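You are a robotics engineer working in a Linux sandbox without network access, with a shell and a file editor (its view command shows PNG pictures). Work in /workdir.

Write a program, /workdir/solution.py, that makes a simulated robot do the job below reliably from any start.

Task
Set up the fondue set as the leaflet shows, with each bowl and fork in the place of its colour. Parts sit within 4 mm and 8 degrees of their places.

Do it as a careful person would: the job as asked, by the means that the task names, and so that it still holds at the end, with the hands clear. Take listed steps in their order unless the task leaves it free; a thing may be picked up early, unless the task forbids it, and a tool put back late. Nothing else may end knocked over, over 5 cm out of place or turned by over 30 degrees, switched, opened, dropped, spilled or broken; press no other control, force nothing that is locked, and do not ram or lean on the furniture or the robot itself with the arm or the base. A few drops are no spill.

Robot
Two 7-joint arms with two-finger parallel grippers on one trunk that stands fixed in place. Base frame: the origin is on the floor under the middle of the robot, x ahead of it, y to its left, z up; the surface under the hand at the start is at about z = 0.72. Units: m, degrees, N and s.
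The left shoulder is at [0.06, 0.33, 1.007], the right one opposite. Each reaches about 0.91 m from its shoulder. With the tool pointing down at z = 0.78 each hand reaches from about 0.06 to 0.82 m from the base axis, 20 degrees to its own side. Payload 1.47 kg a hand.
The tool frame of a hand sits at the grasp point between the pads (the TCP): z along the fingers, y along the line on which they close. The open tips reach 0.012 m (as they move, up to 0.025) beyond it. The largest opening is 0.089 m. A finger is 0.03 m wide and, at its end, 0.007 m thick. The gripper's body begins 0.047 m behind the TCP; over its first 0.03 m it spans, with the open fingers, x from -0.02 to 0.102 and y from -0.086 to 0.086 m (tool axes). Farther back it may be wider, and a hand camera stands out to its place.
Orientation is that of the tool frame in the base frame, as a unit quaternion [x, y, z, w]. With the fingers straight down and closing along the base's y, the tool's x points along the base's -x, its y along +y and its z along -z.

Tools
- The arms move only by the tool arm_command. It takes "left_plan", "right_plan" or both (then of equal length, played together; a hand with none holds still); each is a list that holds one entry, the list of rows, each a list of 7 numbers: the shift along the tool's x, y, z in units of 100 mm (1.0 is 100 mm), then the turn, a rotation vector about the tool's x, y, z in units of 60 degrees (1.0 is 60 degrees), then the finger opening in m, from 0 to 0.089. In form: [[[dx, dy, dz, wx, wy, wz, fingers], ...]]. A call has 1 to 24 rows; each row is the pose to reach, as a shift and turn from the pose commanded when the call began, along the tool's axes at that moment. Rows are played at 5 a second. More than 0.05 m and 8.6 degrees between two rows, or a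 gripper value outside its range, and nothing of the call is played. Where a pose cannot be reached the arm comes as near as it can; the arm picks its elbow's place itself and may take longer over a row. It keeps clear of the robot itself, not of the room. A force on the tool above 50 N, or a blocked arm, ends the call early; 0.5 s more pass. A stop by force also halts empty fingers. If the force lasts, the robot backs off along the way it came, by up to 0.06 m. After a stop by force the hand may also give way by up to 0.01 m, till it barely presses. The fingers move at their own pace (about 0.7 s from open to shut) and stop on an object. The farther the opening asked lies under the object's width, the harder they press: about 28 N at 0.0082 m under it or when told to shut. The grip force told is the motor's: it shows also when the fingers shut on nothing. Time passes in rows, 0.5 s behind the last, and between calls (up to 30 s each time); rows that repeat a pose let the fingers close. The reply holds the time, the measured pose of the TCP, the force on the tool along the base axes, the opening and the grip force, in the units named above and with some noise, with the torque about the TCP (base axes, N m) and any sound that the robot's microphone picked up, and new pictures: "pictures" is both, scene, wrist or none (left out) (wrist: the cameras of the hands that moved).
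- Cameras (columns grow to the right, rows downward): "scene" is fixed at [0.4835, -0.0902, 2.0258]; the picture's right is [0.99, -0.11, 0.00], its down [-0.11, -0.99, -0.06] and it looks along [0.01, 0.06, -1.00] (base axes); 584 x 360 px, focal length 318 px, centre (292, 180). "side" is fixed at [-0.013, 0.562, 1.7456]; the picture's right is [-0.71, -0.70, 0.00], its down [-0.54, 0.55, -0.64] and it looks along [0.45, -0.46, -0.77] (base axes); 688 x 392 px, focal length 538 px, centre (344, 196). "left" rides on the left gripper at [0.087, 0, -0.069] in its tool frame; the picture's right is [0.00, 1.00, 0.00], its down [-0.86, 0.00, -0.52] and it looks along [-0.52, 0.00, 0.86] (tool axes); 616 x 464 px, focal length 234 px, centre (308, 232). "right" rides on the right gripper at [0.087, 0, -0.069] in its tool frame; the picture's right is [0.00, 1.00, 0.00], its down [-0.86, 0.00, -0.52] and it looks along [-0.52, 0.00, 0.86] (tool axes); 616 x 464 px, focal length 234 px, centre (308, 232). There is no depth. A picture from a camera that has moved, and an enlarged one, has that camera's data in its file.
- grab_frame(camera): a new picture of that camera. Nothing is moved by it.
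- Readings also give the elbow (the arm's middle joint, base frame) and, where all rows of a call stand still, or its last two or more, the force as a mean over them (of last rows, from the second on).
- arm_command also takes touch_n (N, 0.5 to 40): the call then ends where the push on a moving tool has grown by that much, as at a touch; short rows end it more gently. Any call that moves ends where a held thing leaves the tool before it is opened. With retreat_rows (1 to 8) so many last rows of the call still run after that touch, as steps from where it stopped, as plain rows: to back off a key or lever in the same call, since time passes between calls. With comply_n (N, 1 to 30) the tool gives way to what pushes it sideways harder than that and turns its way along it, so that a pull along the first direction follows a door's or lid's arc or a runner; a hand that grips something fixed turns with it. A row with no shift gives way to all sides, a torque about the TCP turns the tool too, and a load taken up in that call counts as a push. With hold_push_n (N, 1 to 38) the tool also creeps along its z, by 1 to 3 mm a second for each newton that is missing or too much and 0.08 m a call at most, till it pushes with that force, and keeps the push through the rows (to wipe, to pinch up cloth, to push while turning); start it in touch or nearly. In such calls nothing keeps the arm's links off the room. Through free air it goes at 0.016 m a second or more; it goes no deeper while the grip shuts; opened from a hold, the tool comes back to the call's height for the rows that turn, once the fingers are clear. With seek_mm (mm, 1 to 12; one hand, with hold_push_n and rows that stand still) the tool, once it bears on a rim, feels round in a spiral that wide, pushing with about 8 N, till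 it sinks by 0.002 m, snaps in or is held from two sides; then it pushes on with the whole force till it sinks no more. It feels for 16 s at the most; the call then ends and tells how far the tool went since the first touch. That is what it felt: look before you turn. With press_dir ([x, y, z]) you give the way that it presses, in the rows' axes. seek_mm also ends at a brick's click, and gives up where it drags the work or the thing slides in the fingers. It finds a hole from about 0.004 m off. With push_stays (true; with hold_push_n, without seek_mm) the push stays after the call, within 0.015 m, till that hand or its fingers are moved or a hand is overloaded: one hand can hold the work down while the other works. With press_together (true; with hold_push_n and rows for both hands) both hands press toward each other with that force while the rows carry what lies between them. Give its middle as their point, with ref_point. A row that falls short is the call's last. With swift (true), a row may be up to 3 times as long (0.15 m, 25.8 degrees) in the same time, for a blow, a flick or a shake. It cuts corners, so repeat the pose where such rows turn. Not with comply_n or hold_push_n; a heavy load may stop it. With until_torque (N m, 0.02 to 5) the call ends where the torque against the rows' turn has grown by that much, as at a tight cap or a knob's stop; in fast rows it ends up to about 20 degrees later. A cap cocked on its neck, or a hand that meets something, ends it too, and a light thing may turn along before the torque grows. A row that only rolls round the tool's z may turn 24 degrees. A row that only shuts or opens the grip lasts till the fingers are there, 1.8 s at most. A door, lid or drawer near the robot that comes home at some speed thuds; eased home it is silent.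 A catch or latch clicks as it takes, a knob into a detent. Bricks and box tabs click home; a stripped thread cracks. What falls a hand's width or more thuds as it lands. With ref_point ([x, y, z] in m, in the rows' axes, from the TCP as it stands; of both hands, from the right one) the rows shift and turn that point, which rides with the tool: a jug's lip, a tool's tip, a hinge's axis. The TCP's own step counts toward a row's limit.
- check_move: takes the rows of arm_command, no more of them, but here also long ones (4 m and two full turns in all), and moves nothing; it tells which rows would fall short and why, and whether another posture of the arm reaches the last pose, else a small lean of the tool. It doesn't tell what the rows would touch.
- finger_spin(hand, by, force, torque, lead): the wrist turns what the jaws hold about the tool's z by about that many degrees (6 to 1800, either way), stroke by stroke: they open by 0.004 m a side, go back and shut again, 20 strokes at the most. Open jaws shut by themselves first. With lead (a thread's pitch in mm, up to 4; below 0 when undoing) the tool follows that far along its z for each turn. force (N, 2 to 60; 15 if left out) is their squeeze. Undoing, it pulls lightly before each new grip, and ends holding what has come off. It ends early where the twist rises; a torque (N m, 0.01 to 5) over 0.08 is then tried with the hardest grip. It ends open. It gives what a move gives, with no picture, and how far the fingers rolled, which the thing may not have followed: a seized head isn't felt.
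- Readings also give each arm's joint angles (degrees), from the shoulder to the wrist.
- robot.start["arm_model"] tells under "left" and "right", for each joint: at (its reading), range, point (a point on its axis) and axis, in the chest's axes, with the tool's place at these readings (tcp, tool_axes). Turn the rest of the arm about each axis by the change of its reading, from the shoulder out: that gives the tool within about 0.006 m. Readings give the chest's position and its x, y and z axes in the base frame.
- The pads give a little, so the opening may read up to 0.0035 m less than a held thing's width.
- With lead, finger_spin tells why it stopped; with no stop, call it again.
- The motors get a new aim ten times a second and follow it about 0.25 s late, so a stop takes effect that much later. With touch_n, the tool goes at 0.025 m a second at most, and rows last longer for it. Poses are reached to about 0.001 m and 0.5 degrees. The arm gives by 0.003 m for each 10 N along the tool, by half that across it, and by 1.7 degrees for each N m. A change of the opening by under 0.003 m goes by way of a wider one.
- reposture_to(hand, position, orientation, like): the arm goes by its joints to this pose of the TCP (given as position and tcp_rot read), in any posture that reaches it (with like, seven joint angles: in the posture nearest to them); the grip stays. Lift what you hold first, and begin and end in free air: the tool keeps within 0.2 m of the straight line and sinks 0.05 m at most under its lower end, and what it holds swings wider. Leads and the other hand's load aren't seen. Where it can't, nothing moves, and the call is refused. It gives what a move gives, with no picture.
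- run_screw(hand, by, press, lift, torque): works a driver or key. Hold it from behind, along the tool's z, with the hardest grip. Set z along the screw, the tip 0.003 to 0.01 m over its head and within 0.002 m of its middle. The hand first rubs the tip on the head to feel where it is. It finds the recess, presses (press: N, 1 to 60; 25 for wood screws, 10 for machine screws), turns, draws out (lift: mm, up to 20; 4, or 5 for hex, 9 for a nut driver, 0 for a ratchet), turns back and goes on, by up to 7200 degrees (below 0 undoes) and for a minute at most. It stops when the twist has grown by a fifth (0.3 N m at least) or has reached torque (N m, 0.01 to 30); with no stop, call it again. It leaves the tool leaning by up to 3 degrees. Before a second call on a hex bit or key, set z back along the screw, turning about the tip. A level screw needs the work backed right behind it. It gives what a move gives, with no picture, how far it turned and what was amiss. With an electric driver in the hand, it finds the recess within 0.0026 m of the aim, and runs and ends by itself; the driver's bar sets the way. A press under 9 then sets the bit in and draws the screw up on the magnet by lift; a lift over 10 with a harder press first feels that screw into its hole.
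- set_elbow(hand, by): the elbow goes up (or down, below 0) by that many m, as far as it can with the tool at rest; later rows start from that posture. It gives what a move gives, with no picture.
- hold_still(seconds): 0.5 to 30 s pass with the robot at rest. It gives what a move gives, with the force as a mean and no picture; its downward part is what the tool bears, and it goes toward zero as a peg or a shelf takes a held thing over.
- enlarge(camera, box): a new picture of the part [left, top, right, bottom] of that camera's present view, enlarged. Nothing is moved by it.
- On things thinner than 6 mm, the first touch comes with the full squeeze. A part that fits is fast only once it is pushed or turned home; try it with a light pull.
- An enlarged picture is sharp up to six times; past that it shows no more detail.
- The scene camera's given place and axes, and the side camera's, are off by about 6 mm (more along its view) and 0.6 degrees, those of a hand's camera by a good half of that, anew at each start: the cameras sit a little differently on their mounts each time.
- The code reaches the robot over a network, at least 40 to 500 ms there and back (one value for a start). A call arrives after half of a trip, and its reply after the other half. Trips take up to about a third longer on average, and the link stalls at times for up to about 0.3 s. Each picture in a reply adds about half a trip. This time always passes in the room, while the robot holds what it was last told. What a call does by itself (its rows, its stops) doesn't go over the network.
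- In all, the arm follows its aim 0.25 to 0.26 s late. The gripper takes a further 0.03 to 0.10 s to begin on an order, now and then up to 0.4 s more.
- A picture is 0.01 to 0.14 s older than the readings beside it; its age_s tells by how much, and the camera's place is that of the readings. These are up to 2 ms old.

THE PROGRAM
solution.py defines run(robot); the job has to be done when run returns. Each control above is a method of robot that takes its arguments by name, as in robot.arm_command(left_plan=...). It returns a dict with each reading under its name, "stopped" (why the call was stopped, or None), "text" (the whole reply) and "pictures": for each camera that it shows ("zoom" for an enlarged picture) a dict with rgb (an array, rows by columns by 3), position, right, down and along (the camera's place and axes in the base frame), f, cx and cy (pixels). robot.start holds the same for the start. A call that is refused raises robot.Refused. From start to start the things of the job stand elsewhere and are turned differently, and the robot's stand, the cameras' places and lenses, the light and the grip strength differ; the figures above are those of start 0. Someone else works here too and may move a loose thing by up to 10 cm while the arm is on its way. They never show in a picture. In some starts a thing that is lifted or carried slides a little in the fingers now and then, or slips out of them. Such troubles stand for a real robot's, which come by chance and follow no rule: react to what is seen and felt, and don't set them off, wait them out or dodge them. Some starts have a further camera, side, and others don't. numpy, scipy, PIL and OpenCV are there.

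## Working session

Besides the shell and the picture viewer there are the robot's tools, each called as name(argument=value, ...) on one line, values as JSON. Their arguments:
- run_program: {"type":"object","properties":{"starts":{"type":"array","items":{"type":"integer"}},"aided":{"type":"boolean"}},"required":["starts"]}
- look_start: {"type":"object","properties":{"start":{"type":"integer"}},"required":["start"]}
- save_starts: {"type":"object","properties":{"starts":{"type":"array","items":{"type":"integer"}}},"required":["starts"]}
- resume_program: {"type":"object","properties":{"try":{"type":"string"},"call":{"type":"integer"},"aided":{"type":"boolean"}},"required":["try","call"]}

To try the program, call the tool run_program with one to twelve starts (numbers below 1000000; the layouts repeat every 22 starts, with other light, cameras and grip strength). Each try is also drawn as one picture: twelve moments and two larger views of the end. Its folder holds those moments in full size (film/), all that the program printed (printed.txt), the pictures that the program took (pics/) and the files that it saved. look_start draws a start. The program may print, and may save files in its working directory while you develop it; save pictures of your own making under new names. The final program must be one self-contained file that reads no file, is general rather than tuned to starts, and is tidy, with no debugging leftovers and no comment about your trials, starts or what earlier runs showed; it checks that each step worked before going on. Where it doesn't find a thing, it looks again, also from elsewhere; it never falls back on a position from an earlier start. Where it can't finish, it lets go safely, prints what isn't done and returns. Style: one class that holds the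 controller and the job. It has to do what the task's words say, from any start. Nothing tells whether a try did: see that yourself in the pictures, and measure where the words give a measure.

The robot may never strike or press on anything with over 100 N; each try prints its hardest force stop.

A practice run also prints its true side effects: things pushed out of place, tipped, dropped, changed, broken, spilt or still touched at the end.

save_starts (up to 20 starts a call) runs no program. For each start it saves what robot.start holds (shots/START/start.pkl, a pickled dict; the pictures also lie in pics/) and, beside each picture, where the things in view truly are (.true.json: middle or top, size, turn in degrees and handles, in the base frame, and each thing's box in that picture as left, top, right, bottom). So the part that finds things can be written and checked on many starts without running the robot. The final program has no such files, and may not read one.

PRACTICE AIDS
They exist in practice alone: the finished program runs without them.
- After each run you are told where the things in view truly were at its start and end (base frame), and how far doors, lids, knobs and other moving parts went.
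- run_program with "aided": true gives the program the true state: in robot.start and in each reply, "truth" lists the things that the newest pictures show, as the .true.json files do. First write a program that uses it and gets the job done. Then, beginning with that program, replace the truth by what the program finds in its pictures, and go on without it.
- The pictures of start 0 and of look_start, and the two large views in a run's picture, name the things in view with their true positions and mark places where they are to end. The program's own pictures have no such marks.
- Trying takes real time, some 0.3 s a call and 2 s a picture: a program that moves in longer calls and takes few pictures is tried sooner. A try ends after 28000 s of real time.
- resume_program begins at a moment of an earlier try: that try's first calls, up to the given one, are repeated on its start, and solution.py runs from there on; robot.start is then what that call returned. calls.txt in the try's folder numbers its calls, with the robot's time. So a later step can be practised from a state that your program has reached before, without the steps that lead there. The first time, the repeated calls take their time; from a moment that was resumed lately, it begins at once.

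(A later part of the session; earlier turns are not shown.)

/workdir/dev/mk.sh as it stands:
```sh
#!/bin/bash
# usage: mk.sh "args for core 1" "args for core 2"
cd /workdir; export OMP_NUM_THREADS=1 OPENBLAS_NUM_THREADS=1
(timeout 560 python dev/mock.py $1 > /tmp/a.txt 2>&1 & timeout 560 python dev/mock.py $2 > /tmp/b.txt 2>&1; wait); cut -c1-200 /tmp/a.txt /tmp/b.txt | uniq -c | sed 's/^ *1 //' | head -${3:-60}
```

```bash
cd /workdir && sed -n 276,410p src/f_job.py
```

```text
        """The free seats that a part of this kind fits, as the carrier and the place in it."""
        seats = [(self.thing(other.carrier), other.seat) for other in self.parts if other.kind == part.kind]
        seats += [(self.thing('rack'), seat) for seat in RACK_SEATS.get(part.kind, ())]
        return [(base, seat) for base, seat in seats if base.pose is not None and (base.done or base.kind not in KINDS)
                and not any(length(other.pose[:3, 3] - self.seat_pose(base, seat)[:3, 3]) < 0.008
                            for other in self.known(part) if other.kind == part.kind)]

    def seat_pose(self, base, seat, spin=0):
        along = heading(base.pose[:3, 1]) if base.kind == 'rack' else heading(self.board.pose[:3, 0])
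        return pose(apply(base.pose, np.array(seat) * MM), 'z', along + spin)

    def in_seats(self, part, views, seats):
        """Copies of a part fitted to the views in each of the seats."""
        trials = [placed(part, self.seat_pose(base, seat)) for base, seat in seats]
        return [refine(trial, showing(trial, views), self.known(part), SEATED, reach=0.004) for trial in trials]

    def spot_standing(self, thing, views, centre, radius):
        """Searches the views for a thing as it stands when it is laid out. Tells whether they plainly show it."""
        others = self.known(thing)
        if thing.kind in RACK_SEATS:
            findings = self.in_seats(thing, views, [seat for seat in self.seats_for(thing) if seat[0].kind == 'rack'])
        else:
            findings = [found for found in locate(thing, views, others, stances_of(thing), np.array(centre), radius)
                        if not is_mistaken(found, views, others)]
        if not findings:
            return False
        if thing.kind not in KINDS:
            return self.accept(thing, fittest(findings), PLAIN - 0.05)
        found = surest(findings)
        thing.last_seen = found.pose
        found = best_spun(found, showing(found, views), others)
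        if self.accept(thing, found, SURE if thing.shape.slender else PLAIN):
            self.note_seat(thing)
        return thing.pose is not None

    def spot_anyhow(self, part, view, centre, radius):
        """Searches a view for a part in any pose, and makes sure of it from two sides. Tells whether it is found."""
        others = self.known(part)
        findings = (self.in_seats(part, [view], self.seats_for(part))
                    + locate(part, [unexplained(view, others)], others, falls_of(part), np.array(centre), radius))
        doubted = []
        for found in sorted(findings, key=lambda found: -found.sure):
            middle = middle_of(found)
            if found.sure < 0.2 or len(doubted) == 3:
                break
            if any(length(middle - earlier) < 0.02 for earlier in doubted):
                continue
            views = [self.look_at(middle, part.shape.reach + 0.04, swing=swing, lean=35) for swing in (-55, 55)]
            ray = (view.camera[:3, 3] - middle) / (view.camera[2, 3] - middle[2])
            trials = [placed(part, shifted(found.pose, rise * ray)) for rise in (0, -0.02, 0.02, 0.045, 0.08)]
            found = fittest(refine(trial, views + [view], others, FALLEN, reach=0.012) for trial in trials)
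            found = refine(found, views + [view], others, FALLEN, changes(about_x=(0, -20, 20), about_y=(-20, 20)))
            found = best_spun(best_flipped(found, views, others), views, others)
            if not crowded(found, others) and self.accept(part, found, SURE if part.shape.slender else PLAIN):
                self.note_seat(part)
                return True
            doubted.append(middle)
        return False

    def find(self, thing):
        """Looks for a thing around where it was last seen, then all over the table. Tells whether it is found."""
        looks = [(spot, 0.25, swing, lean) for swing, lean in ((45, 15), (-45, 40)) for spot in sum(SURVEY.values(), [])]
        last = thing.last_seen if thing.pose is None else thing.pose
        if last is not None:
            near = np.r_[apply(last, thing.shape.middle)[:2], TABLE + 0.02]
            looks.sort(key=lambda look: length(look[0] - near))
            looks[:0] = [(near, 0.13 + thing.shape.reach, *slant) for slant in ((0, 15), (70, 40), (-70, 40), (0, 55))]
        for spot, radius, swing, lean in looks:
            try:
                view = self.look_at(spot, radius, swing=swing, lean=lean)
                if (self.spot_anyhow(thing, view, spot, radius) if thing.kind in KINDS
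                        else self.spot_standing(thing, [view], spot, radius)):
                    return True
            except RuntimeError as setback:
                print(f'Setback: {setback}.')
        for other in self.known():
            if other.kind == LOOKALIKES.get(thing.kind) and not other.done:
                self.lose(other)
        return False

    def check_furniture(self, thing):
        """Measures the board or the rack anew from two sides, and searches for it if it is gone. Gives the views."""
        for _ in range(2):
            views = [self.look_at(middle_of(thing), 0.19, swing=swing, lean=35) for swing in (-40, 40)]
            if self.accept(thing, refine(thing, views, self.known(thing), FLAT, reach=0.012), PLAIN):
                break
            if not self.find(thing):
                raise RuntimeError(f'the {thing.name} is not to be seen')
        return views

    def calibrate(self, views, centre, radius):
        """Finds the board roughly, and looks at it from all sides to correct the mounts of the hand cameras and so the views.

        Tells whether the board then fits closely."""
        findings = locate(self.board, views, [], stances_of(self.board), np.array(centre), radius)
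        if not findings or not self.accept(self.board, fittest(findings), 0.2):
            return False
        close = [self.look_at(middle_of(self.board) - 0.03 * UP, 0.18, hand, swing, lean)
                 for hand in HANDS[::-1] for swing, lean in ((-75, 15), (0, 40), (75, 15))]
        mounts = dict(self.mounts)
        for reach, used in ((0.015, close), (0.006, views + close), (0.003, views + close)):
            fit(self.board, used, [], FLAT, reach, mounts=mounts)
            for view in views + close:
                view.camera = view.given @ mounts[view.hand]
        if refine(self.board, close, [], FLAT, reach=0.003).sure < 0.65:
            return False
        self.mounts = mounts
        return True

    def survey(self):
        """Looks the table over and finds all things."""
        for swing, lean, area in ((0, 15, AREAS['board']), (45, 30, AREAS['board']), (-45, 30, WHOLE_TABLE)):
            views = [self.look_at(spot, 0.25, hand, swing, lean) for hand in HANDS for spot in SURVEY[hand]]
            if self.calibrate(views, *area):
                break
        else:
            raise RuntimeError('the board is not to be seen')
        for thing in map(self.thing, ('leaflet', 'rack')):
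            if not self.spot_standing(thing, views, *AREAS.get(thing.kind, WHOLE_TABLE)) and not self.find(thing):
                raise RuntimeError(f'the {thing.name} is not to be seen')
        forks = apply(self.thing('rack').pose, np.array([0.05, 0, 0.06]))
        views += [self.look_at(forks, 0.19, swing=swing, lean=45) for swing in (-30, 30)]
        for part in sorted(self.parts, key=lambda part: -part.shape.reach):
            self.spot_standing(part, views, *WHOLE_TABLE)
        for part in self.parts:
            if part.pose is None:
                self.find(part)
        for part in map(self.thing, ('ring', 'pot', 'lid')):
            if part.pose is not None and self.spot_standing(self.thing('tray'), views, middle_of(part) * (1 - UP) + TABLE * UP, 0.2):
                break

    # ------------------------------------------------------------ choosing moves

    def goals_in(self, part, base, seat, spins):
        return [Record(base=base, seat=seat, spin=spin, depth=KINDS[part.kind].depth,
```

```bash
cd /workdir && dev/mk.sh "19 3" "0 8"; awk 'length>120{print FILENAME": "FNR": "length}' src/*.py
```

```text
start 19
The fondue set is set up.
   243 calls 703s sim 105 pics, cpu 21s, wrong: []
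start 3
The fondue set is set up.
   252 calls 743s sim 105 pics, cpu 25s, wrong: []
start 0
The fondue set is set up.
   261 calls 791s sim 105 pics, cpu 48s, wrong: []
start 8
The fondue set is set up.
   251 calls 747s sim 105 pics, cpu 28s, wrong: []
src/a_head.py: 99: 122
src/a_head.py: 214: 121
src/a_head.py: 225: 137
src/c_arm.py: 46: 121
src/d_sight.py: 39: 121
src/d_sight.py: 142: 123
src/d_sight.py: 182: 127
src/d_sight.py: 245: 122
src/d_sight.py: 327: 126
src/d_sight.py: 344: 122
src/d_sight.py: 396: 121
src/e_plan.py: 17: 123
src/e_plan.py: 21: 124
src/e_plan.py: 33: 126
src/e_plan.py: 161: 123
src/e_plan.py: 167: 121
src/e_plan.py: 175: 129
src/e_plan.py: 192: 128
src/f_job.py: 203: 121
src/f_job.py: 207: 123
src/f_job.py: 272: 124
src/f_job.py: 337: 121
src/f_job.py: 367: 126
src/f_job.py: 404: 133
src/f_job.py: 496: 126
src/f_job.py: 517: 128
```

```bash
cd /workdir && cat src/a_head.py src/b_shapes.py src/c_arm.py
```

```text
"""Sets up the fondue set as its leaflet shows.

Every thing is known by its shape. The hand cameras find the things by fitting their outlines to the
edges in the pictures; grasps and paths are planned against those shapes. Each part is measured again
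before it is gripped, while it is held and after it is let go.

Poses are 4 x 4 matrices in the base frame. Shapes are written in mm, all else is in m and degrees.
"""
import contextlib
import functools
import itertools
from types import SimpleNamespace as Record

import cv2
import numpy as np
from scipy.spatial.distance import cdist
from scipy.spatial.transform import Rotation

MM = 0.001
TABLE = 0.72
UP = np.array([0.0, 0.0, 1.0])
HANDS = ('right', 'left')
WIDEST = 0.089


# ---------------------------------------------------------------- poses

def pose(at=(0, 0, 0), axes='z', angles=0.0):
    """The pose at a point, turned by Euler angles."""
    result = np.eye(4)
    result[:3, :3] = Rotation.from_euler(axes, angles, degrees=True).as_matrix()
    result[:3, 3] = at
    return result


def nudge(change):
    """The pose made of a shift and a rotation vector in radians."""
    result = np.eye(4)
    result[:3, :3] = cv2.Rodrigues(np.array(change[3:], float))[0]
    result[:3, 3] = change[:3]
    return result


def shifted(place, by):
    result = np.array(place)
    result[..., :3, 3] += by
    return result


def apply(place, points):
    return points @ place[:3, :3].T + place[:3, 3]


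def unapply(place, points):
    return (points - place[:3, 3]) @ place[:3, :3]


def between(first, second):
    """The second pose in the axes of the first."""
    return np.linalg.inv(first) @ second


def length(vectors):
    return np.sqrt(np.einsum('...i,...i', vectors, vectors))


def unit(vectors):
    return vectors / np.maximum(length(vectors), 1e-12)[..., None]


def angle(first, second):
    return np.degrees(np.arccos(np.clip(np.einsum('...i,...i', unit(first), unit(second)), -1, 1)))


def turn_of(place):
    return np.degrees(Rotation.from_matrix(place[:3, :3]).as_rotvec())


def heading(vectors):
    return np.degrees(np.arctan2(vectors[..., 1], vectors[..., 0]))


def wrapped(degrees, period=360):
    return (degrees + period / 2) % period - period / 2


def tool_pose(coordinates):
    """Tool poses from x, y, z, the heading of the camera's side, the fingers' lean to that side and their roll."""
    coordinates = np.asarray(coordinates, float)
    result = np.zeros(coordinates.shape[:-1] + (4, 4))
    turn = Rotation.from_euler('ZYX', coordinates[..., 3:] * [1, -1, 1], degrees=True)
    result[..., :3, :3] = turn.as_matrix() * [1, -1, -1]
    result[..., :3, 3] = coordinates[..., :3]
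    result[..., 3, 3] = 1
    return result


def coordinates_of(tool):
    return np.r_[tool[:3, 3], Rotation.from_matrix(tool[:3, :3] * [1, -1, -1]).as_euler('ZYX', degrees=True) * [1, -1, 1]]


def glide(start, end, step=0.03):
    """Poses on the straight way from one pose to another, without the first."""
    turn = np.radians(turn_of(between(start, end)))
    shift = end[:3, 3] - start[:3, 3]
    count = int(max(1, np.ceil(length(shift) / step), np.ceil(np.degrees(length(turn)) / 7)))
    return [shifted(start @ nudge(np.r_[0, 0, 0, turn * part]), shift * part)
            for part in np.arange(1, count + 1) / count]


# ---------------------------------------------------------------- solids

def block(low, high, corner=0, place=np.eye(4)):
    """A box between two corners; its upright edges are rounded by corner."""
    low, high = np.minimum(low, high) * MM, np.maximum(low, high) * MM
    half = (high - low) / 2
    return Record(place=place @ pose((low + high) / 2), half=half, reach=length(half), corner=corner * MM, profile=None)


def turned(profile, place=np.eye(4)):
    """A solid of revolution about z from its (radius, height) outline, which runs outward from below."""
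    profile = np.array(profile, float) * MM
    middle = (profile[:, 1].min() + profile[:, 1].max()) / 2
    profile[:, 1] -= middle
    half = profile.max(axis=0)[[0, 0, 1]]
    cell, border = 0.2 * MM, 30 * MM
    corner = np.array([-half[0] - border, -half[2] - border])
    columns, rows = np.ceil(-2 * corner / cell).astype(int)
    inside = np.zeros((rows, columns), np.uint8)
    for side in (1, -1):
        cv2.fillPoly(inside, [np.round((profile * [side, 1] - corner) / cell).astype(np.int32)], 1)
    field = cv2.distanceTransform(1 - inside, cv2.DIST_L2, 5) - cv2.distanceTransform(inside, cv2.DIST_L2, 5)
    return Record(place=place @ pose((0, 0, middle)), half=half, reach=np.hypot(half[0], half[2]), profile=profile,
                  field=(field + 1) * cell, cell=cell, origin=corner)


def rod(radius, height, place=np.eye(4)):
    return turned([(0, 0), (radius, 0), (radius, height), (0, height)], place)


def distance_to(solid, points):
    """Signed distances of points, given in the solid's own axes."""
    if solid.profile is None:
        beyond = np.abs(points) - solid.half
        return length(np.maximum(beyond, 0)) + np.minimum(beyond.max(axis=-1), 0)
    cells = (np.stack([np.hypot(points[..., 0], points[..., 1]), points[..., 2]], -1) - solid.origin) / solid.cell
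    within = np.clip(cells, 0, np.array(solid.field.shape[::-1]) - 1)
    index = (within + 0.5).astype(int)
    return solid.field[index[..., 1], index[..., 0]] + length(cells - within) * solid.cell


def hides(solid, points, eye, margin):
    """Which of the points the solid, grown by the margin, hides from the eye; all in the solid's own axes."""
    rays = eye - points
    with np.errstate(divide='ignore', invalid='ignore'):
        low, high = (-solid.half - margin - points) / rays, (solid.half + margin - points) / rays
    enter = np.maximum(np.fmin(low, high).max(axis=1), 0)
    leave = np.minimum(np.fmax(low, high).min(axis=1), 1)
    hit = enter < leave
    if solid.profile is not None and hit.any():
        steps = np.linspace(enter[hit], leave[hit], 40, axis=1)
        hit[hit] = (distance_to(solid, points[hit, None] + steps[..., None] * rays[hit, None]) < margin).any(axis=1)
    return hit


def circle(radius, centre, spacing):
    """Points of a level circle with their tangents."""
    turns = np.linspace(0, 2 * np.pi, max(12, int(2 * np.pi * radius / spacing)), endpoint=False)
    outward = np.c_[np.cos(turns), np.sin(turns), 0 * turns]
    return outward * radius + centre, np.cross(UP, outward)


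def line(start, end, spacing):
    """Points of a line with their tangents."""
    count = int(round(length(end - start) / spacing))
    parts = (np.arange(count) + 0.5) / max(count, 1)
    return start + parts[:, None] * (end - start), np.tile(unit(end - start), (count, 1))


def edges_of(solid, eye, spacing):
    """The creases and contours of a solid as seen from the eye, as pieces of points and tangents."""
    if solid.profile is None:
        for axis, first, second in itertools.product(range(2 if solid.corner else 3), (-1, 1), (-1, 1)):
            along = np.eye(3)[axis] * (solid.half[axis] - solid.corner)
            middle = np.roll([0, first, second], axis) * solid.half
            yield line(middle - along, middle + along, spacing)
        return
    corners = solid.profile
    sides = np.roll(corners, -1, axis=0) - corners
    normals = unit(sides[:, ::-1] * [1, -1])
    for (radius, height), side, normal, earlier in zip(corners, sides, normals, np.roll(normals, 1, axis=0)):
        if radius > 0:
            points, tangents = circle(radius, UP * height, spacing)
            facing = [np.einsum('ij,ij->i', np.c_[points[:, :2] / radius * n[0], np.full(len(points), n[1])],
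                                eye - points) > 0 for n in (earlier, normal)]
            convex = earlier[0] * normal[1] - earlier[1] * normal[0] > 0
            shown = (facing[0] != facing[1]) & convex | facing[0] & facing[1] & (angle(earlier, normal) > 70)
            yield points[shown], tangents[shown]
        if normal[0] > 0.1:
            cosine = (radius - normal[1] * (eye[2] - height) / normal[0]) / max(np.hypot(*eye[:2]), 1e-9)
            for turn in np.arccos(cosine) * np.array([-1, 1]) + np.arctan2(eye[1], eye[0]) if abs(cosine) < 1 else ():
                plane = np.array([[np.cos(turn), np.sin(turn), 0], UP])
                yield line(np.array([radius, height]) @ plane, (np.array([radius, height]) + side) @ plane, spacing)


def skin_of(solid, spacing):
    """Points spread over the surface of a solid, in the axes of the thing that it belongs to."""
    if solid.profile is None:
        ticks = [np.linspace(-half, half, int(np.ceil(2 * half / spacing)) + 1) for half in solid.half]
        points = np.stack(np.meshgrid(*ticks), -1).reshape(-1, 3)
        return apply(solid.place, points[np.isclose(np.abs(points), solid.half).any(axis=1)])
    rings = [corner for start, end in zip(solid.profile[:-1], solid.profile[1:])
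             for corner in np.linspace(start, end, int(np.ceil(length(end - start) / spacing)), endpoint=False)]
    return apply(solid.place, np.vstack([circle(radius, UP * height, spacing)[0] for radius, height in rings if radius]))


def shape(*solids, holes=(), lines=(), painted=0.5, bare=-1):
    """A thing's shape: its solids, its holes' rims as (x, y, z, radius) and the lines drawn on it.

    Above the height bare, at least the painted share of what shows has the thing's colour."""
    skin = np.vstack([skin_of(solid, min(0.012, max(0.005, solid.reach / 8))) for solid in solids])
    middle, coat = (skin.min(axis=0) + skin.max(axis=0)) / 2, skin[skin[:, 2] > bare * MM]
    thickness = np.median(np.ptp(skin, axis=0))
    return Record(solids=solids, drawn=solids, holes=np.reshape(holes, (-1, 4)) * MM,
                  lines=np.reshape(lines, (-1, 2, 3)) * MM, painted=painted, coat=coat[::len(coat) // 150 + 1], skin=skin, middle=middle,
                  reach=length(skin - middle).max(), radius=length(skin[:, :2]).max(), thickness=thickness,
                  slender=thickness < 0.02)


def off_axis(whole):
    """A round shape of which only that shows which is off its axis."""
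    return Record(**{**vars(whole), 'drawn': whole.solids[1:], 'holes': whole.holes[whole.holes[:, :2].any(axis=1)],
                     'coat': skin_of(whole.solids[-1], 0.008), 'painted': 0.5})


def placed(thing, place):
    """A copy of a thing at another pose."""
    return Record(**{**vars(thing), 'pose': place})


def middle_of(thing):
    return apply(thing.pose, thing.shape.middle)


def skin_at(thing):
    return apply(thing.pose, thing.shape.skin)

# ---------------------------------------------------------------- the set

PLACE_COLOURS = ('red', 'yellow', 'green', 'blue')
LEG_HOLES = [(47 * np.cos(turn), 47 * np.sin(turn)) for turn in np.radians([90, 210, 330])]
BOWL_RECESSES = [(-112, -42), (-112, 42), (112, 42), (112, -42)]
RAIL_HOLES = [(-72, 105), (-24, 105), (24, 105), (72, 105)]
RACK_LEGS = [(-105, -75), (-50, -75), (5, -75)]
RACK_FORKS = [(120, -75), (120, -25), (120, 25), (120, 75)]
SHEET = pose(axes='y', angles=31)
PANELS = ([((0, -201, z), (0, 201, z)) for z in (7, 92, 179, 265)]
          + [((0, y, 92), (0, y, 265)) for y in (-100, 0)] + [((0, y, 7), (0, y, 265)) for y in (-201, 100, 201)]
          + [((0, y, 20), (0, y, 76)) for y in (-84, -168)] * 3 + [((0, -86, z), (0, -166, z)) for z in (18, 77)] * 3)
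TINES = np.array([(2, 0, 24), (3.4, 0, 19.5), (2.7, 0, 0), (1.9, 0, 0), (1.15, 0, 18)]) * MM
TINES = np.vstack([TINES, TINES[::-1] * [-1, 1, 1]])
WICK = np.array(list(itertools.product(np.linspace(-3, 3, 13), np.linspace(-3, 3, 13), [17]))) * MM


def bores(centres, height, radius):
    """The rims of chamfered holes."""
    return [(*centre, height - 1 + chamfer, radius + chamfer) for centre in centres for chamfer in (0, 1)]


SHAPES = {
    'board': shape(block((-150, -85, 0), (150, 125, 24), 20), block((-110, 93, 104), (110, 117, 118), 5),
                   *(rod(5, 80, pose((x * MM, 0.105, 0.024))) for x in (-100, 100)),
                   holes=bores([(0, 0)], 24, 23) + bores(LEG_HOLES, 24, 6.3) + bores(BOWL_RECESSES, 24, 21)
                   + bores(RAIL_HOLES, 118, 4.6)),
    'rack': shape(block((-135, -110, 0), (145, 110, 8)), block((-125, -89, 8), (25, -61, 26), 3),
                  block((108, -99, 99), (132, 99, 112), 2),
                  *(block((108, side * 91, 8), (132, side * 99, 99)) for side in (-1, 1))),
    'tray': shape(block((-140, -130, 0), (140, 130, 8)),
                  *(block((16, y - 3, 8), (127, y + 3, 20)) for y in (89.5, 34)),
                  *(block((31, y - 3, 8), (112, y + 3, 16)) for y in (-36, -96))),
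    'leaflet': shape(block((0, -210, -3), (1, 210, 297), place=SHEET), lines=apply(SHEET, np.array(PANELS))),
    'cup': shape(turned([(0, 0), (21.5, 0), (22.5, 1), (22.5, 24), (20.5, 24), (19.5, 23), (19.5, 16), (0, 16)]),
                 holes=bores([(0, 0)], 24, 19.5)),
    'tea light': shape(turned([(0, 0), (18.3, 0), (19, 0.7), (19, 15.3), (18.3, 16), (0, 16)]),
                       holes=[(0, 0, 16, 18.3)]),
    'leg': shape(turned([(0, 0), (5, 0), (6, 1), (6, 67), (5, 68), (3.8, 68), (3.8, 74.3), (1.8, 76.3), (0, 76.3)]),
                 painted=0.3),
    'ring': shape(turned([(36, 0), (59, 0), (59, 8), (37, 8), (36, 7), (36, 0)]),
                  holes=bores([(0, 0)], 8, 36) + [(*at, 8, 5) for at in LEG_HOLES]),
    'bowl': shape(turned([(0, 0), (19.5, 0), (20.5, 1), (20.5, 12), (27, 20), (28, 42.5), (24.3, 42.5), (24, 23),
                          (17, 14.5), (0, 14.5)]), holes=[(0, 0, 14.5, 17)], painted=0.4),
    'fork': shape(turned([(0, 24), (2, 24), (2, 70), (3, 70), (4.2, 72), (4.2, 86), (6.5, 86), (6.5, 153.5),
                          (4, 156), (0, 156)]), block((-3.3, -0.7, 0), (3.3, 0.7, 24)), bare=90),
    'pot': shape(turned([(0, 0), (33, 0), (34, 1), (34, 6), (39, 6), (46, 11), (55, 30), (55, 60), (51, 60), (51, 30),
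                         (43, 14), (0, 14)]),
                 turned([(0, 55), (8, 55), (8, 95), (9.5, 115), (7, 118), (0, 118)], pose((0, 0, 0.041), 'x', 90)),
                 holes=[(0, 0, 14, 43)], painted=0.08),
    'lid': shape(turned([(0, 0), (49.5, 0), (50.5, 1), (50.5, 8), (56, 8), (56, 12), (35, 17), (8, 19), (8, 23),
                         (13, 27), (13, 39), (10, 42), (0, 42)]), painted=0.4),
}


# The leaflet's steps in order: each part, its colour and its seat. A seat is the thing that carries the part
# and where the part's foot sits in it; the board's y points to its rail.
STEPS = ([('cup', 'grey', 'board', (0, 0, 12)), ('tea light', 'grey', 'cup', (0, 0, 16))]
         + [('leg', 'black', 'board', (*at, 12)) for at in LEG_HOLES] + [('ring', 'grey', 'board', (0, 0, 80))]
         + [('bowl', colour, 'board', (*at, 12)) for colour, at in zip(PLACE_COLOURS, BOWL_RECESSES)][::-1]
         + [('fork', colour, 'board', (*at, 32)) for colour, at in zip(PLACE_COLOURS, RAIL_HOLES)][::-1]
         + [('pot', 'red', 'ring', (0, 0, 2)), ('lid', 'red', 'pot', (0, 0, 52))])
RACK_SEATS = {'leg': [(*at, 10) for at in RACK_LEGS], 'fork': [(*at, 26) for at in RACK_FORKS]}
LOOKALIKES = {'cup': 'tea light', 'tea light': 'cup'}
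FLAT_SPOTS = {'rack': [(x, y, 8) for x in (-70, 0) for y in (0, 55)], 'tray': [(-70, y, 8) for y in (-65, 0, 65)]}


def grip(width, low, high, radius=0, cost=0.0, lying=False):
    """A way to hold a part: across its axis, or on its wall at a radius, with the pads between two heights.

    Some serve only to move a part that lies on its side."""
    return Record(width=width * MM, low=low * MM, high=high * MM, radius=radius * MM, cost=cost, lying=lying)


def kind(depth, period, cover, *grips):
    """A kind of part: how deep it sinks into its seat, after which turn it looks the same (0 if it is round),
    which later part covers it, and its grips."""
    return Record(depth=depth * MM, period=period, cover=cover, grips=grips)


KINDS = {
    'cup': kind(12, 0, 'tea light', grip(45, 13.5, 24)),
    'tea light': kind(8, 0, 'ring', grip(38, 8.5, 16)),
    'leg': kind(12, 0, 'ring', grip(12, 40, 68), grip(12, 22, 55, lying=True), grip(12, -12, 21, lying=True)),
    'ring': kind(8, 120, 'pot', grip(25, -1, 8, 46.5)),
    'bowl': kind(12, 0, None, grip(55.5, 23, 42), grip(9, 28, 42, 22.3, cost=1.5)),
    'fork': kind(86, 180, None, grip(13, 120, 154), grip(13, 80, 113, lying=True), grip(4, 34, 67, cost=3, lying=True)),
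    'pot': kind(6, 360, 'lid', grip(6, 36, 60, 51.7)),
    'lid': kind(8, 0, None, grip(26, 23, 39)),
}

# ---------------------------------------------------------------- the robot's build

UPPER_ARM, FOREARM, WRIST = (0.0525, 0.293), (0.0775, 0.3425), (0.076, 0.247)
PAD_WIDTH = 0.033
PALM = (block((-24, -53, -47), (31, 53, -85)), block((-34, -51, -85), (37, 51, -152)),
        block((-57, -17, -83), (-30, 17, -118)), rod(40, 150, pose((0, 0, -0.30))))
CAMERA_MOUNT = (block((-13, -13, -13), (13, 13, 13), place=pose((0.094, 0, -0.083), 'y', -31)),
                block((-36, -4, -4), (36, 4, 4), place=pose((0.064, 0, -0.104), 'y', -33)))
PALM_SKIN = np.vstack([skin_of(solid, 0.012) for solid in PALM + CAMERA_MOUNT])


def fingertip(opening):
    """How far the fingertips reach beyond the TCP."""
    return 0.012 - 0.042 + np.sqrt(0.055 ** 2 - (0.0355 - (WIDEST - opening) / 2) ** 2)


@functools.lru_cache(maxsize=None)
def fingers(opening_mm):
    """The solids and the skin of both fingers with their links, in the tool's axes."""
    face, tip, knuckle = opening_mm / 2, fingertip(opening_mm * MM) / MM, 55 + 0.38 * opening_mm
    solids = []
    for side in (-1, 1):
        solids += [block((-16.5, side * face, tip), (16.5, side * (face + 7), tip - 41)),
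                   block((-9, side * (face + 7), tip - 8), (9, side * (face + 14), tip - 41)),
                   block((-16, side * (face + 2), tip - 41), (16, side * (face + 20), -47)),
                   block((-8, side * (face + 20), tip - 46), (8, side * (face + 34), -60)),
                   block((-8, side * (face + 20), tip - 56), (8, side * knuckle, -85))]
    return solids, np.vstack([skin_of(solid, 0.008) for solid in solids])


def arm_posture(shoulder, tools):
    """The joint angles, wrist, elbow and stretch of an arm that reaches the tool poses with its elbow on top."""
    upper, fore = np.hypot(*UPPER_ARM), np.hypot(*FOREARM)
    along, flange = tools[:, :3, 2], tools[:, :3, 3] - WRIST[1] * tools[:, :3, 2] - shoulder
    forearm = unit((tools[:, :3, 3] - shoulder) * [1, 1, 0])
    for _ in range(6):
        wrist = flange + WRIST[0] * np.cross(unit(np.cross(forearm, along)), along)
        stretch = length(wrist)
        bend = np.arccos(np.clip((stretch ** 2 - upper ** 2 - fore ** 2) / (2 * upper * fore), -1, 1))
        swing = np.arctan2(wrist[:, 1], wrist[:, 0])
        rise = (np.arctan2(np.hypot(wrist[:, 0], wrist[:, 1]), wrist[:, 2])
                - np.arctan2(fore * np.sin(bend), upper + fore * np.cos(bend)))
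        slope = rise + bend + np.arctan2(*FOREARM)
        forearm = np.c_[np.cos(swing) * np.sin(slope), np.sin(swing) * np.sin(slope), np.cos(slope)]
    hand = Rotation.from_euler('ZY', np.c_[swing, slope]).as_matrix().transpose(0, 2, 1) @ tools[:, :3, :3] * [-1, -1, 1]
    lift = rise - np.arctan2(*UPPER_ARM)
    joints = np.degrees(np.c_[swing, lift, 0 * swing, slope - lift, np.arctan2(hand[:, 1, 2], hand[:, 0, 2]),
                              np.arccos(np.clip(hand[:, 2, 2], -1, 1)), np.arctan2(hand[:, 2, 1], -hand[:, 2, 0])])
    if shoulder[1] > 0:
        joints[:, ::2] *= -1
    elbow = upper * np.c_[np.cos(swing) * np.sin(rise), np.sin(swing) * np.sin(rise), np.cos(rise)]
    return Record(joints=joints, wrist=wrist + shoulder, elbow=elbow + shoulder, stretch=stretch,
                  outward=length(wrist[:, :2]))


def strain(posture, spare=0.0):
    """How near postures are to the arm's limits: 0 when at ease, infinite beyond them."""
    joints = np.abs(posture.joints)
    near = np.maximum(0, [(posture.stretch - 0.59) / 0.052, (0.2 - posture.outward) / 0.07, (joints[:, 3] - 155) / 17,
                          (joints[:, 4] - 50) / 50, (35 - joints[:, 5]) / 22, (joints[:, 5] - 130) / 30,
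                          (joints[:, 6] - 110) / 45])
    return np.where(near.max(axis=0) > 1 + spare, np.inf, (near ** 2).sum(axis=0))
```

```bash
cd /workdir && cat src/d_sight.py
```

```text
# ---------------------------------------------------------------- seeing

# Hue range (degrees) and least saturation of each colour.
COLOURS = {'red': (-25, 10, 0.38), 'yellow': (30, 65, 0.45), 'green': (75, 175, 0.2), 'blue': (200, 250, 0.33)}
# How far a fit may shift (m) and turn (radians) a thing from where it was expected, about the base axes.
FLAT = np.array([0.03, 0.03, 1e-5, 1e-5, 1e-5, 0.2])
PROPPED = np.array([0.03, 0.03, 0.008, 0.02, 0.02, 0.2])
SHIFTED = np.array([0.001, 0.001, 1e-5, 1e-5, 1e-5, 1e-5])
RESTING = np.array([0.03, 0.03, 0.0002, 0.002, 0.002, 0.3])
LEVEL = np.array([0.03, 0.03, 0.004, 0.003, 0.003, 0.3])
LOOSE = np.array([0.03, 0.03, 0.004, 0.12, 0.12, 0.3])
SEATED = np.array([0.002, 0.002, 0.004, 0.004, 0.004, 0.01])
SPUN = np.array([1e-5, 1e-5, 1e-5, 1e-5, 1e-5, 0.3])
FALLEN = np.array([0.03, 0.03, 0.03, 0.25, 0.25, 0.25])
# The same for a camera on its mount.
MOUNT_PLAY = np.array([0.004, 0.004, 0.008, 0.007, 0.007, 0.007])


def make_view(picture, hand, body):
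    """A picture prepared for fitting. The body is the hand that took it, as a thing that hides others."""
    rgb = np.float32(picture['rgb'])
    smooth = cv2.GaussianBlur(rgb, (0, 0), 1.0)
    hue, saturation, value = cv2.split(cv2.cvtColor(smooth, cv2.COLOR_RGB2HSV))
    paints = {name: ((hue - low) % 360 < high - low) & (saturation > least)
              for name, (low, high, least) in COLOURS.items()}
    paints['grey'] = (saturation < 0.22) | (np.abs(hue - 230) < 45) & (saturation < 0.5)
    paints['black'] = value < 0.45 * np.percentile(value[::4, ::4], 90)
    camera = camera_pose(picture)
    return Record(hand=hand, body=body, given=camera, camera=camera, f=picture['f'], size=np.array(rgb.shape[1::-1]),
                  centre=np.array([picture['cx'], picture['cy']]) - 0.5, paints=paints,
                  slopes=[cv2.Sobel(smooth, -1, across, 1 - across, scale=1 / 8) for across in (1, 0)],
                  light=cv2.blur(rgb.mean(axis=2), (7, 7)) + 25)


def camera_pose(picture):
    result = shifted(np.eye(4), picture['position'])
    result[:3, :3] = Rotation.from_matrix(np.transpose([picture[key] for key in ('right', 'down', 'along')])).as_matrix()
    return result


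def project(view, points):
    local = unapply(view.camera, points)
    return local[..., :2] / np.maximum(local[..., 2:], 0.01) * view.f + view.centre


def within(view, pixels, border=3):
    return ((pixels > border) & (pixels < view.size - 1 - border)).all(axis=-1)


def sample(image, pixels, method=cv2.INTER_LINEAR):
    return cv2.remap(image, np.float32(pixels), None, method, borderMode=cv2.BORDER_REPLICATE)


def unhidden(points, eye, thing, others):
    """Which points of a thing are hidden from the eye neither by itself nor by the others."""
    shown = np.ones(len(points), bool)
    middle = middle_of(thing)
    for other in [thing, *(other for other in others if other is not thing)]:
        for solid in other.shape.solids:
            place = other.pose @ solid.place
            along = np.clip((place[:3, 3] - middle) @ unit(eye - middle), 0, length(eye - middle))
            if length(middle + along * unit(eye - middle) - place[:3, 3]) < solid.reach + thing.shape.reach:
                shown[shown] = ~hides(solid, unapply(place, points[shown]), unapply(place, eye),
                                      -1.2 * MM if other is thing else 1.5 * MM)
    return shown


def outline(thing, eye, spacing, others=()):
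    """The points of a thing's edges that show from the eye, with their tangents."""
    pieces = [(thing.pose, circle(hole[3], hole[:3], spacing / 2)) for hole in thing.shape.holes]
    pieces += [(thing.pose, line(*ends, spacing)) for ends in thing.shape.lines]
    for solid in thing.shape.drawn:
        place = thing.pose @ solid.place
        pieces += [(place, piece) for piece in edges_of(solid, unapply(place, eye), spacing)]
    points = np.vstack([apply(place, piece[0]) for place, piece in pieces])
    tangents = np.vstack([piece[1] @ place[:3, :3].T for place, piece in pieces])
    shown = unhidden(points, eye, thing, others)
    return points[shown], tangents[shown]


def surface(thing, eye, others=()):
    """Some points of a thing's coloured surface that show from the eye."""
    points = apply(thing.pose, thing.shape.coat)
    return points[unhidden(points, eye, thing, others)]


def shares_of(points, eye, spacing):
    """How much each point of an outline counts: the less, the more of them crowd together as seen from the eye."""
    rays = np.float32(unit(points - eye) * length(points - eye).mean() / spacing)
    return 2.5 / np.exp(-0.5 * cdist(rays, rays, 'sqeuclidean')).sum(axis=1)


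def normals_of(view, points, tangents):
    return unit(project(view, points + 0.1 * MM * tangents) - project(view, points))[:, ::-1] * [1, -1]


def edge_matches(view, thing, others, reach):
    """For each point of a thing's outline: the picture's edges across it, and how it moves with the thing."""
    eye = view.camera[:3, 3]
    grain = length(middle_of(thing) - eye) / view.f
    spacing = max(2 * grain, thing.shape.reach / 35)
    points, tangents = outline(thing, eye, spacing, [view.body, *others])
    shown = within(view, project(view, points))
    if shown.sum() < 12:
        return None
    points, tangents = points[shown], tangents[shown]
    pixels, normals = project(view, points), normals_of(view, points, tangents)
    steps = np.arange(-int(reach / grain) - 3, int(reach / grain) + 4)
    probes = pixels[:, None] + steps[:, None] * normals[:, None]
    across, down = (sample(slope, probes) for slope in view.slopes)
    cosine, sine = normals.T[:, :, None, None]
    right_way, wrong_way = length(across * cosine + down * sine), length(across * sine - down * cosine)
    before, here, after = right_way[:, :-2], right_way[:, 1:-1], right_way[:, 2:]
    contrast = (np.maximum(right_way - 1.5 * wrong_way, 0) / sample(view.light, probes))[:, 1:-1] ** 2
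    local = unapply(view.camera, points)
    sideways = np.c_[normals, -np.einsum('ij,ij->i', normals, local[:, :2]) / local[:, 2]]
    size = local[:, 2:] / view.f
    return Record(points=points, normals=sideways @ view.camera[:3, :3].T, grain=size, spacing=spacing,
                  offsets=(steps[1:-1] + (before - after) / np.minimum(2 * (before - 2 * here + after), -1e-6)) * size,
                  strengths=((here >= before) & (here > after)) * contrast / (contrast + 0.035 ** 2))


def levers(match, frame):
    """How far a shift and turn about the frame's axes moves each point across its edge."""
    normals = match.normals @ frame[:3, :3]
    return np.c_[normals, np.cross(unapply(frame, match.points), normals)]


def fit(thing, views, others, play, reach=0.008, frame=None, first_change=np.zeros(6), mounts=None):
    """Moves a thing onto its edges in the views, within its play about the frame's axes.

    Given the corrections of the hands' camera mounts, it improves them too."""
    frame = pose(middle_of(thing)) if frame is None else frame
    start = between(frame, thing.pose)
    stiffness = 1 / np.r_[play, np.tile(MOUNT_PLAY if mounts else 1e-6 * MOUNT_PLAY, 2)] ** 2
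    total = np.r_[first_change, np.zeros(12)]
    thing.pose = frame @ nudge(first_change) @ start
    first_mounts = dict(mounts or {})
    for width in (reach, reach / 2.5, 1.2 * MM):
        matches = {index: match for index, view in enumerate(views) if (match := edge_matches(view, thing, others, width))}
        for index, match in matches.items():
            match.levers = np.zeros((len(match.points), 18))
            match.levers[:, :6] = levers(match, shifted(frame, frame[:3, :3] @ total[:3]))
            first = 6 + 6 * HANDS.index(views[index].hand)
            match.levers[:, first:first + 6] = -levers(match, views[index].camera)
        change = np.zeros(18)
        for spread in np.geomspace(width / 2, width / 6, 6):
            normal, pull = np.diag(stiffness), -stiffness * total
            for index, match in matches.items():
                misses = match.offsets - (match.levers @ change)[:, None]
                likely = match.strengths * np.exp(-0.5 * (misses / np.maximum(spread, 0.7 * match.grain)) ** 2)
                weights = likely / (likely.sum(axis=1, keepdims=True) + 0.1) / (0.4 * MM + 1.5 * match.grain) ** 2
                normal += match.levers.T @ (match.levers * weights.sum(axis=1, keepdims=True))
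                pull += match.levers.T @ (weights * match.offsets).sum(axis=1)
            change = np.linalg.solve(normal, pull)
        total += change
        thing.pose = frame @ nudge(total[:6]) @ start
        for view in views if mounts else ():
            first = 6 + 6 * HANDS.index(view.hand)
            mounts[view.hand] = first_mounts[view.hand] @ nudge(total[first:first + 6])
            view.camera = view.given @ mounts[view.hand]


def paint_share(thing, views, others):
    """How well the views show the thing's colour where it is thought to be, from 0 to 1."""
    if not thing.colour:
        return 1.0
    hits = []
    for view in views:
        pixels = project(view, surface(thing, view.camera[:3, 3], [view.body, *others]))
        columns, rows = np.round(pixels[within(view, pixels)]).astype(int).T
        hits += list(view.paints[thing.colour][rows, columns])
    return min(1.0, np.mean(hits) / thing.shape.painted) if hits else 0.0


def edge_maps(view, tolerance, faint=0.05):
    """For eight directions, how strong an edge of that direction lies within the tolerance of each pixel."""
    across, down = view.slopes
    kernel = cv2.getStructuringElement(cv2.MORPH_ELLIPSE, (2 * tolerance + 1,) * 2)
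    slopes = [length(across * np.float32(np.cos(turn)) + down * np.float32(np.sin(turn))) for turn in np.arange(8) * np.pi / 8]
    contrasts = [(np.maximum(slopes[index] - 2 * slopes[index - 4], 0) / view.light) ** 2 for index in range(8)]
    return np.array([cv2.dilate(contrast / (contrast + faint ** 2), kernel) for contrast in contrasts])


def cover_of(view, things):
    """The pixels of a view that the things take up."""
    covered = np.zeros(view.light.shape, np.uint8)
    for thing, solid in ((thing, solid) for thing in things for solid in thing.shape.solids):
        pixels = np.clip(project(view, apply(thing.pose, skin_of(solid, 0.05))), -5000, 5000)
        cv2.fillConvexPoly(covered, cv2.convexHull(pixels.astype(np.int32)), 1)
    return cv2.dilate(covered, np.ones((7, 7), np.uint8)) > 0


def unexplained(view, things):
    """A copy of a view without the edges of the things."""
    eye, kept = view.camera[:3, 3], np.ones(view.light.shape, np.float32)
    for thing in things:
        if within(view, project(view, skin_at(thing))).any():
            grain = length(middle_of(thing) - eye) / view.f
            for pixel in np.clip(project(view, outline(thing, eye, 2 * grain, things)[0]), -99, 9999):
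                cv2.circle(kept, np.round(pixel).astype(int).tolist(), int(2.5 + MM / grain), 0.15, -1)
    return Record(**{**vars(view), 'slopes': [slope * kept[..., None] for slope in view.slopes]})


def likely_poses(thing, view, others, stances, centre, radius):
    """The poses that explain a view best, of stances shifted to all points within the radius of the centre."""
    eye, step = view.camera[:3, 3], max(2.5 * MM, thing.shape.thickness / (40 if len(thing.shape.lines) else 20))
    scale, spacing = view.f / length(centre - eye), max(step, thing.shape.reach / 12)
    taken = cover_of(view, [other for other in others if thing.kind not in KINDS or other.kind == 'leaflet'])
    maps = edge_maps(view, int(np.ceil(0.5 * step * scale))) * np.where(taken, np.float32(0.3), np.float32(1))
    paint = np.float32(view.paints[thing.colour] if thing.colour else np.ones_like(view.light))
    promising = cv2.blur(paint, (int(max(0.03, 1.3 * thing.shape.thickness) * scale),) * 2) > 0.15 * thing.shape.painted
    count = min(15, int(radius / step) + 1)
    ticks, side = np.arange(-count, count + 1) * step, (2 * count + 1) * step
    shifts = np.stack(np.meshgrid(ticks, ticks, [0]), -1).reshape(-1, 3)
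    tiles = np.arange(-round(radius / side), round(radius / side) + 1) * side
    coloured = np.array([apply(stance, thing.shape.coat).mean(axis=0) for stance in stances])
    found = []
    for tile in np.stack(np.meshgrid(tiles + centre[0], tiles + centre[1], [0]), -1).reshape(-1, 3):
        inside = shifts[length((tile + shifts - centre)[:, :2]) <= radius + step]
        for stance, worthwhile in zip(stances, lookup(view, promising[None], 0, tile + coloured, inside).T):
            trial, spots = placed(thing, shifted(stance, tile)), inside[worthwhile]
            if not len(spots) or end_on(trial, view):
                continue
            points, tangents = outline(trial, eye, spacing)
            directions = np.round(heading(normals_of(view, points, tangents)) / 22.5).astype(int) % 8
            shares = shares_of(points, eye, spacing)
            scores = lookup(view, maps, directions, points, spots) @ shares / (shares.sum() + 2)
            if thing.colour:
                painted = lookup(view, paint[None], 0, surface(trial, eye), spots).mean(axis=1)
                scores *= np.minimum(1, painted / thing.shape.painted)
            for _ in range(2):
                best = np.argmax(scores)
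                found.append((scores[best], shifted(trial.pose, spots[best])))
                scores[length(spots - spots[best]) < 4 * step] = 0
    return found


def lookup(view, maps, layers, points, shifts):
    """What the maps hold under the points, for each shift of them."""
    local = np.float32(unapply(view.camera, points)) + np.float32(shifts @ view.camera[:3, :3])[:, None]
    scale = np.float32(view.f) / np.maximum(local[..., 2], np.float32(0.01))
    columns, rows = ((local[..., axis] * scale + np.float32(view.centre[axis] + 0.5)).astype(np.int32) for axis in (0, 1))
    inside = (columns >= 0) & (columns < view.size[0]) & (rows >= 0) & (rows < view.size[1])
    return maps[layers, rows * inside, columns * inside] * inside


def support(thing, views, others):
    """How much of a thing's outline lies on edges in the views, and how much of it shows."""
    sums = np.zeros(2)
    for view in views:
        if match := edge_matches(view, thing, others, 1.2 * MM):
            on_edge = (match.strengths * (np.abs(match.offsets) < 0.4 * MM + match.grain)).max(axis=1)
            shares = shares_of(match.points, view.camera[:3, 3], match.spacing)
            sums += shares @ on_edge, shares.sum()
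    return sums


def wick_evidence(thing, views, others):
    """How strongly the views speak for a tea light's wick being where it is thought to be, or against it."""
    evidence = 0.0
    for view in views if thing.kind == 'tea light' else ():
        points = apply(thing.pose, WICK)
        pixels = project(view, points)
        if within(view, pixels).all() and unhidden(points, view.camera[:3, 3], thing, [view.body, *others]).all():
            slopes = np.hypot(*(length(sample(slope, pixels[None])) for slope in view.slopes))
            evidence += 40 * np.clip((slopes / sample(view.light, pixels[None])).max() / 0.04 - 1, -1, 1)
    return evidence


def end_on(thing, view):
    return thing.shape.slender and angle(view.camera[:3, 3] - middle_of(thing), thing.pose[:3, 2]) < 14


def showing(thing, views):
    """The views that show enough of a thing, and a slender one from its side."""
    return [view for view in views if not end_on(thing, view)
            and within(view, project(view, skin_at(thing))).mean() > 0.5 - thing.shape.reach]


def changes(rises=(0,), about_x=(0,), about_y=(0,)):
    """All ways to combine rises with turns (degrees) about x or about y, as shifts and rotation vectors."""
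    turns = {(turn, 0) for turn in about_x} | {(0, turn) for turn in about_y}
    return [np.r_[0, 0, rise, np.radians(turn), 0] for rise in rises for turn in sorted(turns)]


LEANING = changes(about_x=(0, -10, 10), about_y=(-10, 10))
# A held part is fast, has slid, or has also turned between the pads: the play, starts and reach of each fit.
SLIPS = [(np.array([0.0012, 0.0007, 0.0015, 0.01, 0.008, 0.02]), changes(), 0.004),
         (np.array([0.0012, 0.0007, 0.006, 0.01, 0.008, 0.02]), changes((0.005, -0.004, -0.009, -0.016)), 0.006),
         (np.array([0.003, 0.0007, 0.006, 0.02, 0.1, 0.03]),
          changes((0, -0.009), about_y=(0, -10, 10, -22, 22, -38, 38)), 0.008)]


def surest(findings):
    return max(findings, key=lambda found: found.sure)


def fittest(findings):
    return max(findings, key=lambda found: found.evidence)


def plainest(*findings):
    """The first of the findings, unless a later and less likely one explains the views clearly better."""
    return findings[np.argmax([(found.evidence - 2 * rank) / (1 + 0.1 * rank) for rank, found in enumerate(findings)])]


def refine(thing, views, others, play, starts=changes(), reach=0.008, frame=None):
    """A copy of a thing fitted to the views from each of the starts, as it fits best.

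    It is sure by the share of its outline that lies on edges, and its evidence is the amount of that outline."""
    frame = pose(middle_of(thing)) if frame is None else frame
    findings = [placed(thing, thing.pose) for _ in starts]
    for found, start in zip(findings, starts):
        fit(found, views, others, play, reach, frame, start)
        change = between(frame, found.pose) @ between(thing.pose, frame)
        surprise = ((np.r_[change[:3, 3], np.radians(turn_of(change))] / play) ** 2).sum()
        belief = paint_share(found, views, others) * np.exp(-0.01 * min(surprise, 15))
        on_edge, shown = support(found, views, others)
        found.sure, found.evidence = belief * on_edge / (shown + 8), belief * on_edge - 0.3 * shown
    return fittest(findings)


def settle(part, views, others):
    """A copy of a part at rest fitted to close views of it. It rests squarely on what is under it unless it clearly leans."""
    if part.base and part.shape.slender:
        return plainest(*(refine(part, views, others, SEATED, changes([rise]), 0.005) for rise in (0, 0.011)))
    tilt, pivot = angle(part.pose[:3, 2], UP), pose(middle_of(part))
    turn = unit(np.cross(part.pose[:3, 2], UP)) * np.radians(wrapped(tilt, 90))
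    square = placed(part, pivot @ nudge(np.r_[0, 0, 0, turn]) @ between(pivot, part.pose))
    gap = 0 if part.base else np.clip(free_room(skin_at(square), others, 0.01), -0.01, 0.01)
    found = plainest(refine(placed(part, shifted(square.pose, -gap * UP)), views, others, RESTING),
                     refine(square, views, others, LEVEL), refine(part, views, others, LOOSE, LEANING))
    return best_spun(best_flipped(found, views, others) if tilt > 30 else found, views, others)


def best_spun(found, views, others):
    """A found part, turned about its axis till its handle or holes fit best."""
    if found.shape.slender or not KINDS[found.kind].period:
        return found
    detail = Record(**{**vars(found), 'shape': off_axis(found.shape)})
    findings = [refine(placed(detail, found.pose @ pose(angles=spin)), views, others, SPUN, reach=0.006, frame=found.pose)
                for spin in range(0, KINDS[found.kind].period, 8)]
    return placed(found, plainest(findings[0], fittest(findings)).pose)


def tines_outline(place, eye):
    """The points of a fork's tines that show as edges from the eye, with their tangents."""
    eye = unapply(place, eye)
    front = np.array([0, np.sign(eye[1]) * 0.7 * MM, 0])
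    pieces = [line(start + face * front, end + face * front, 0.3 * MM) for start, end in zip(TINES[:-1], TINES[1:])
              for face in (1, -1) if face == 1 or np.cross([0, 1, 0], start - end) @ (eye - start) > 0]
    points, tangents = map(np.vstack, zip(*pieces))
    return apply(place, points), tangents @ place[:3, :3].T


def tines_scores(fork, view, spins):
    """How well a fork's tines lie on the edges in a close view, for each of the spins about its axis."""
    eye, maps = view.camera[:3, 3], edge_maps(view, 0, 0.02)
    ticks = np.arange(-3 * MM, 3 * MM, length(fork.pose[:3, 3] - eye) / view.f)
    shifts = np.stack(np.meshgrid(ticks, ticks, [0]), -1).reshape(-1, 3) @ view.camera[:3, :3].T
    scores = []
    for spin in spins:
        points, tangents = tines_outline(fork.pose @ pose(angles=spin), eye)
        directions = np.round(heading(normals_of(view, points, tangents)) / 22.5).astype(int) % 8
        shares = shares_of(points, eye, 0.3 * MM)
        scores.append((lookup(view, maps, directions, points, shifts) @ shares).max() / (shares.sum() + 30))
    return np.array(scores)


def best_flipped(found, views, others):
    """A found part as it is or end for end, whichever fits better. The ring is the same either way."""
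    if found.kind == 'ring':
        return found
    centre = pose(found.shape.middle * UP)
    flipped = placed(found, found.pose @ centre @ pose(axes='y', angles=180) @ np.linalg.inv(centre))
    findings = [refine(trial, views, others, LOOSE, reach=0.004) for trial in (found, flipped)]
    return max(findings, key=lambda trial: trial.evidence + wick_evidence(trial, views, others))


def is_mistaken(found, views, others):
    """Whether a part that looks much like a found one fits better in its place."""
    if found.kind not in LOOKALIKES:
        return False
    rival = Record(**{**vars(found), 'kind': LOOKALIKES[found.kind], 'shape': SHAPES[LOOKALIKES[found.kind]]})
    rival.pose = found.pose @ pose(found.shape.middle - rival.shape.middle)
    return refine(rival, showing(found, views), others, LOOSE, LEANING).evidence > found.evidence


def locate(thing, views, others, stances, centre, radius):
    """Searches the views for a thing in any of the stances. Gives copies of it where it may be."""
    likely = sorted((entry for view in views for entry in likely_poses(thing, view, others, stances, centre, radius)),
                    key=lambda entry: -entry[0])
    play, starts = (LOOSE, LEANING) if thing.kind in KINDS else (PROPPED if thing.kind == 'leaflet' else FLAT, changes())
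    findings, tried = [], []
    for score, place in likely[:150]:
        trial, marks = placed(thing, place), apply(place, thing.shape.skin[::40])
        if len(tried) == 6 or findings and score < 0.7 * surest(findings).sure:
            break
        if not crowded(trial, others) and all(length(marks - old).max() > 0.2 * thing.shape.thickness for old in tried):
            tried.append(marks)
            found = refine(trial, showing(trial, views), others, play, starts, max(0.008, thing.shape.thickness / 12))
            findings += [] if crowded(found, others) else [found]
    return findings


def crowded(thing, others):
    """Whether a thing would share its room with another."""
    middle = middle_of(thing)
    for other in others:
        slab = other.shape.solids[0]
        if (other.kind in KINDS) == (thing.kind in KINDS):
            if length(middle_of(other) - middle) < 0.3 * (thing.shape.thickness + other.shape.thickness):
                return True
        elif thing.kind in KINDS and distance_to(slab, unapply(other.pose @ slab.place, middle)) < -0.003:
            return True
    return False
```

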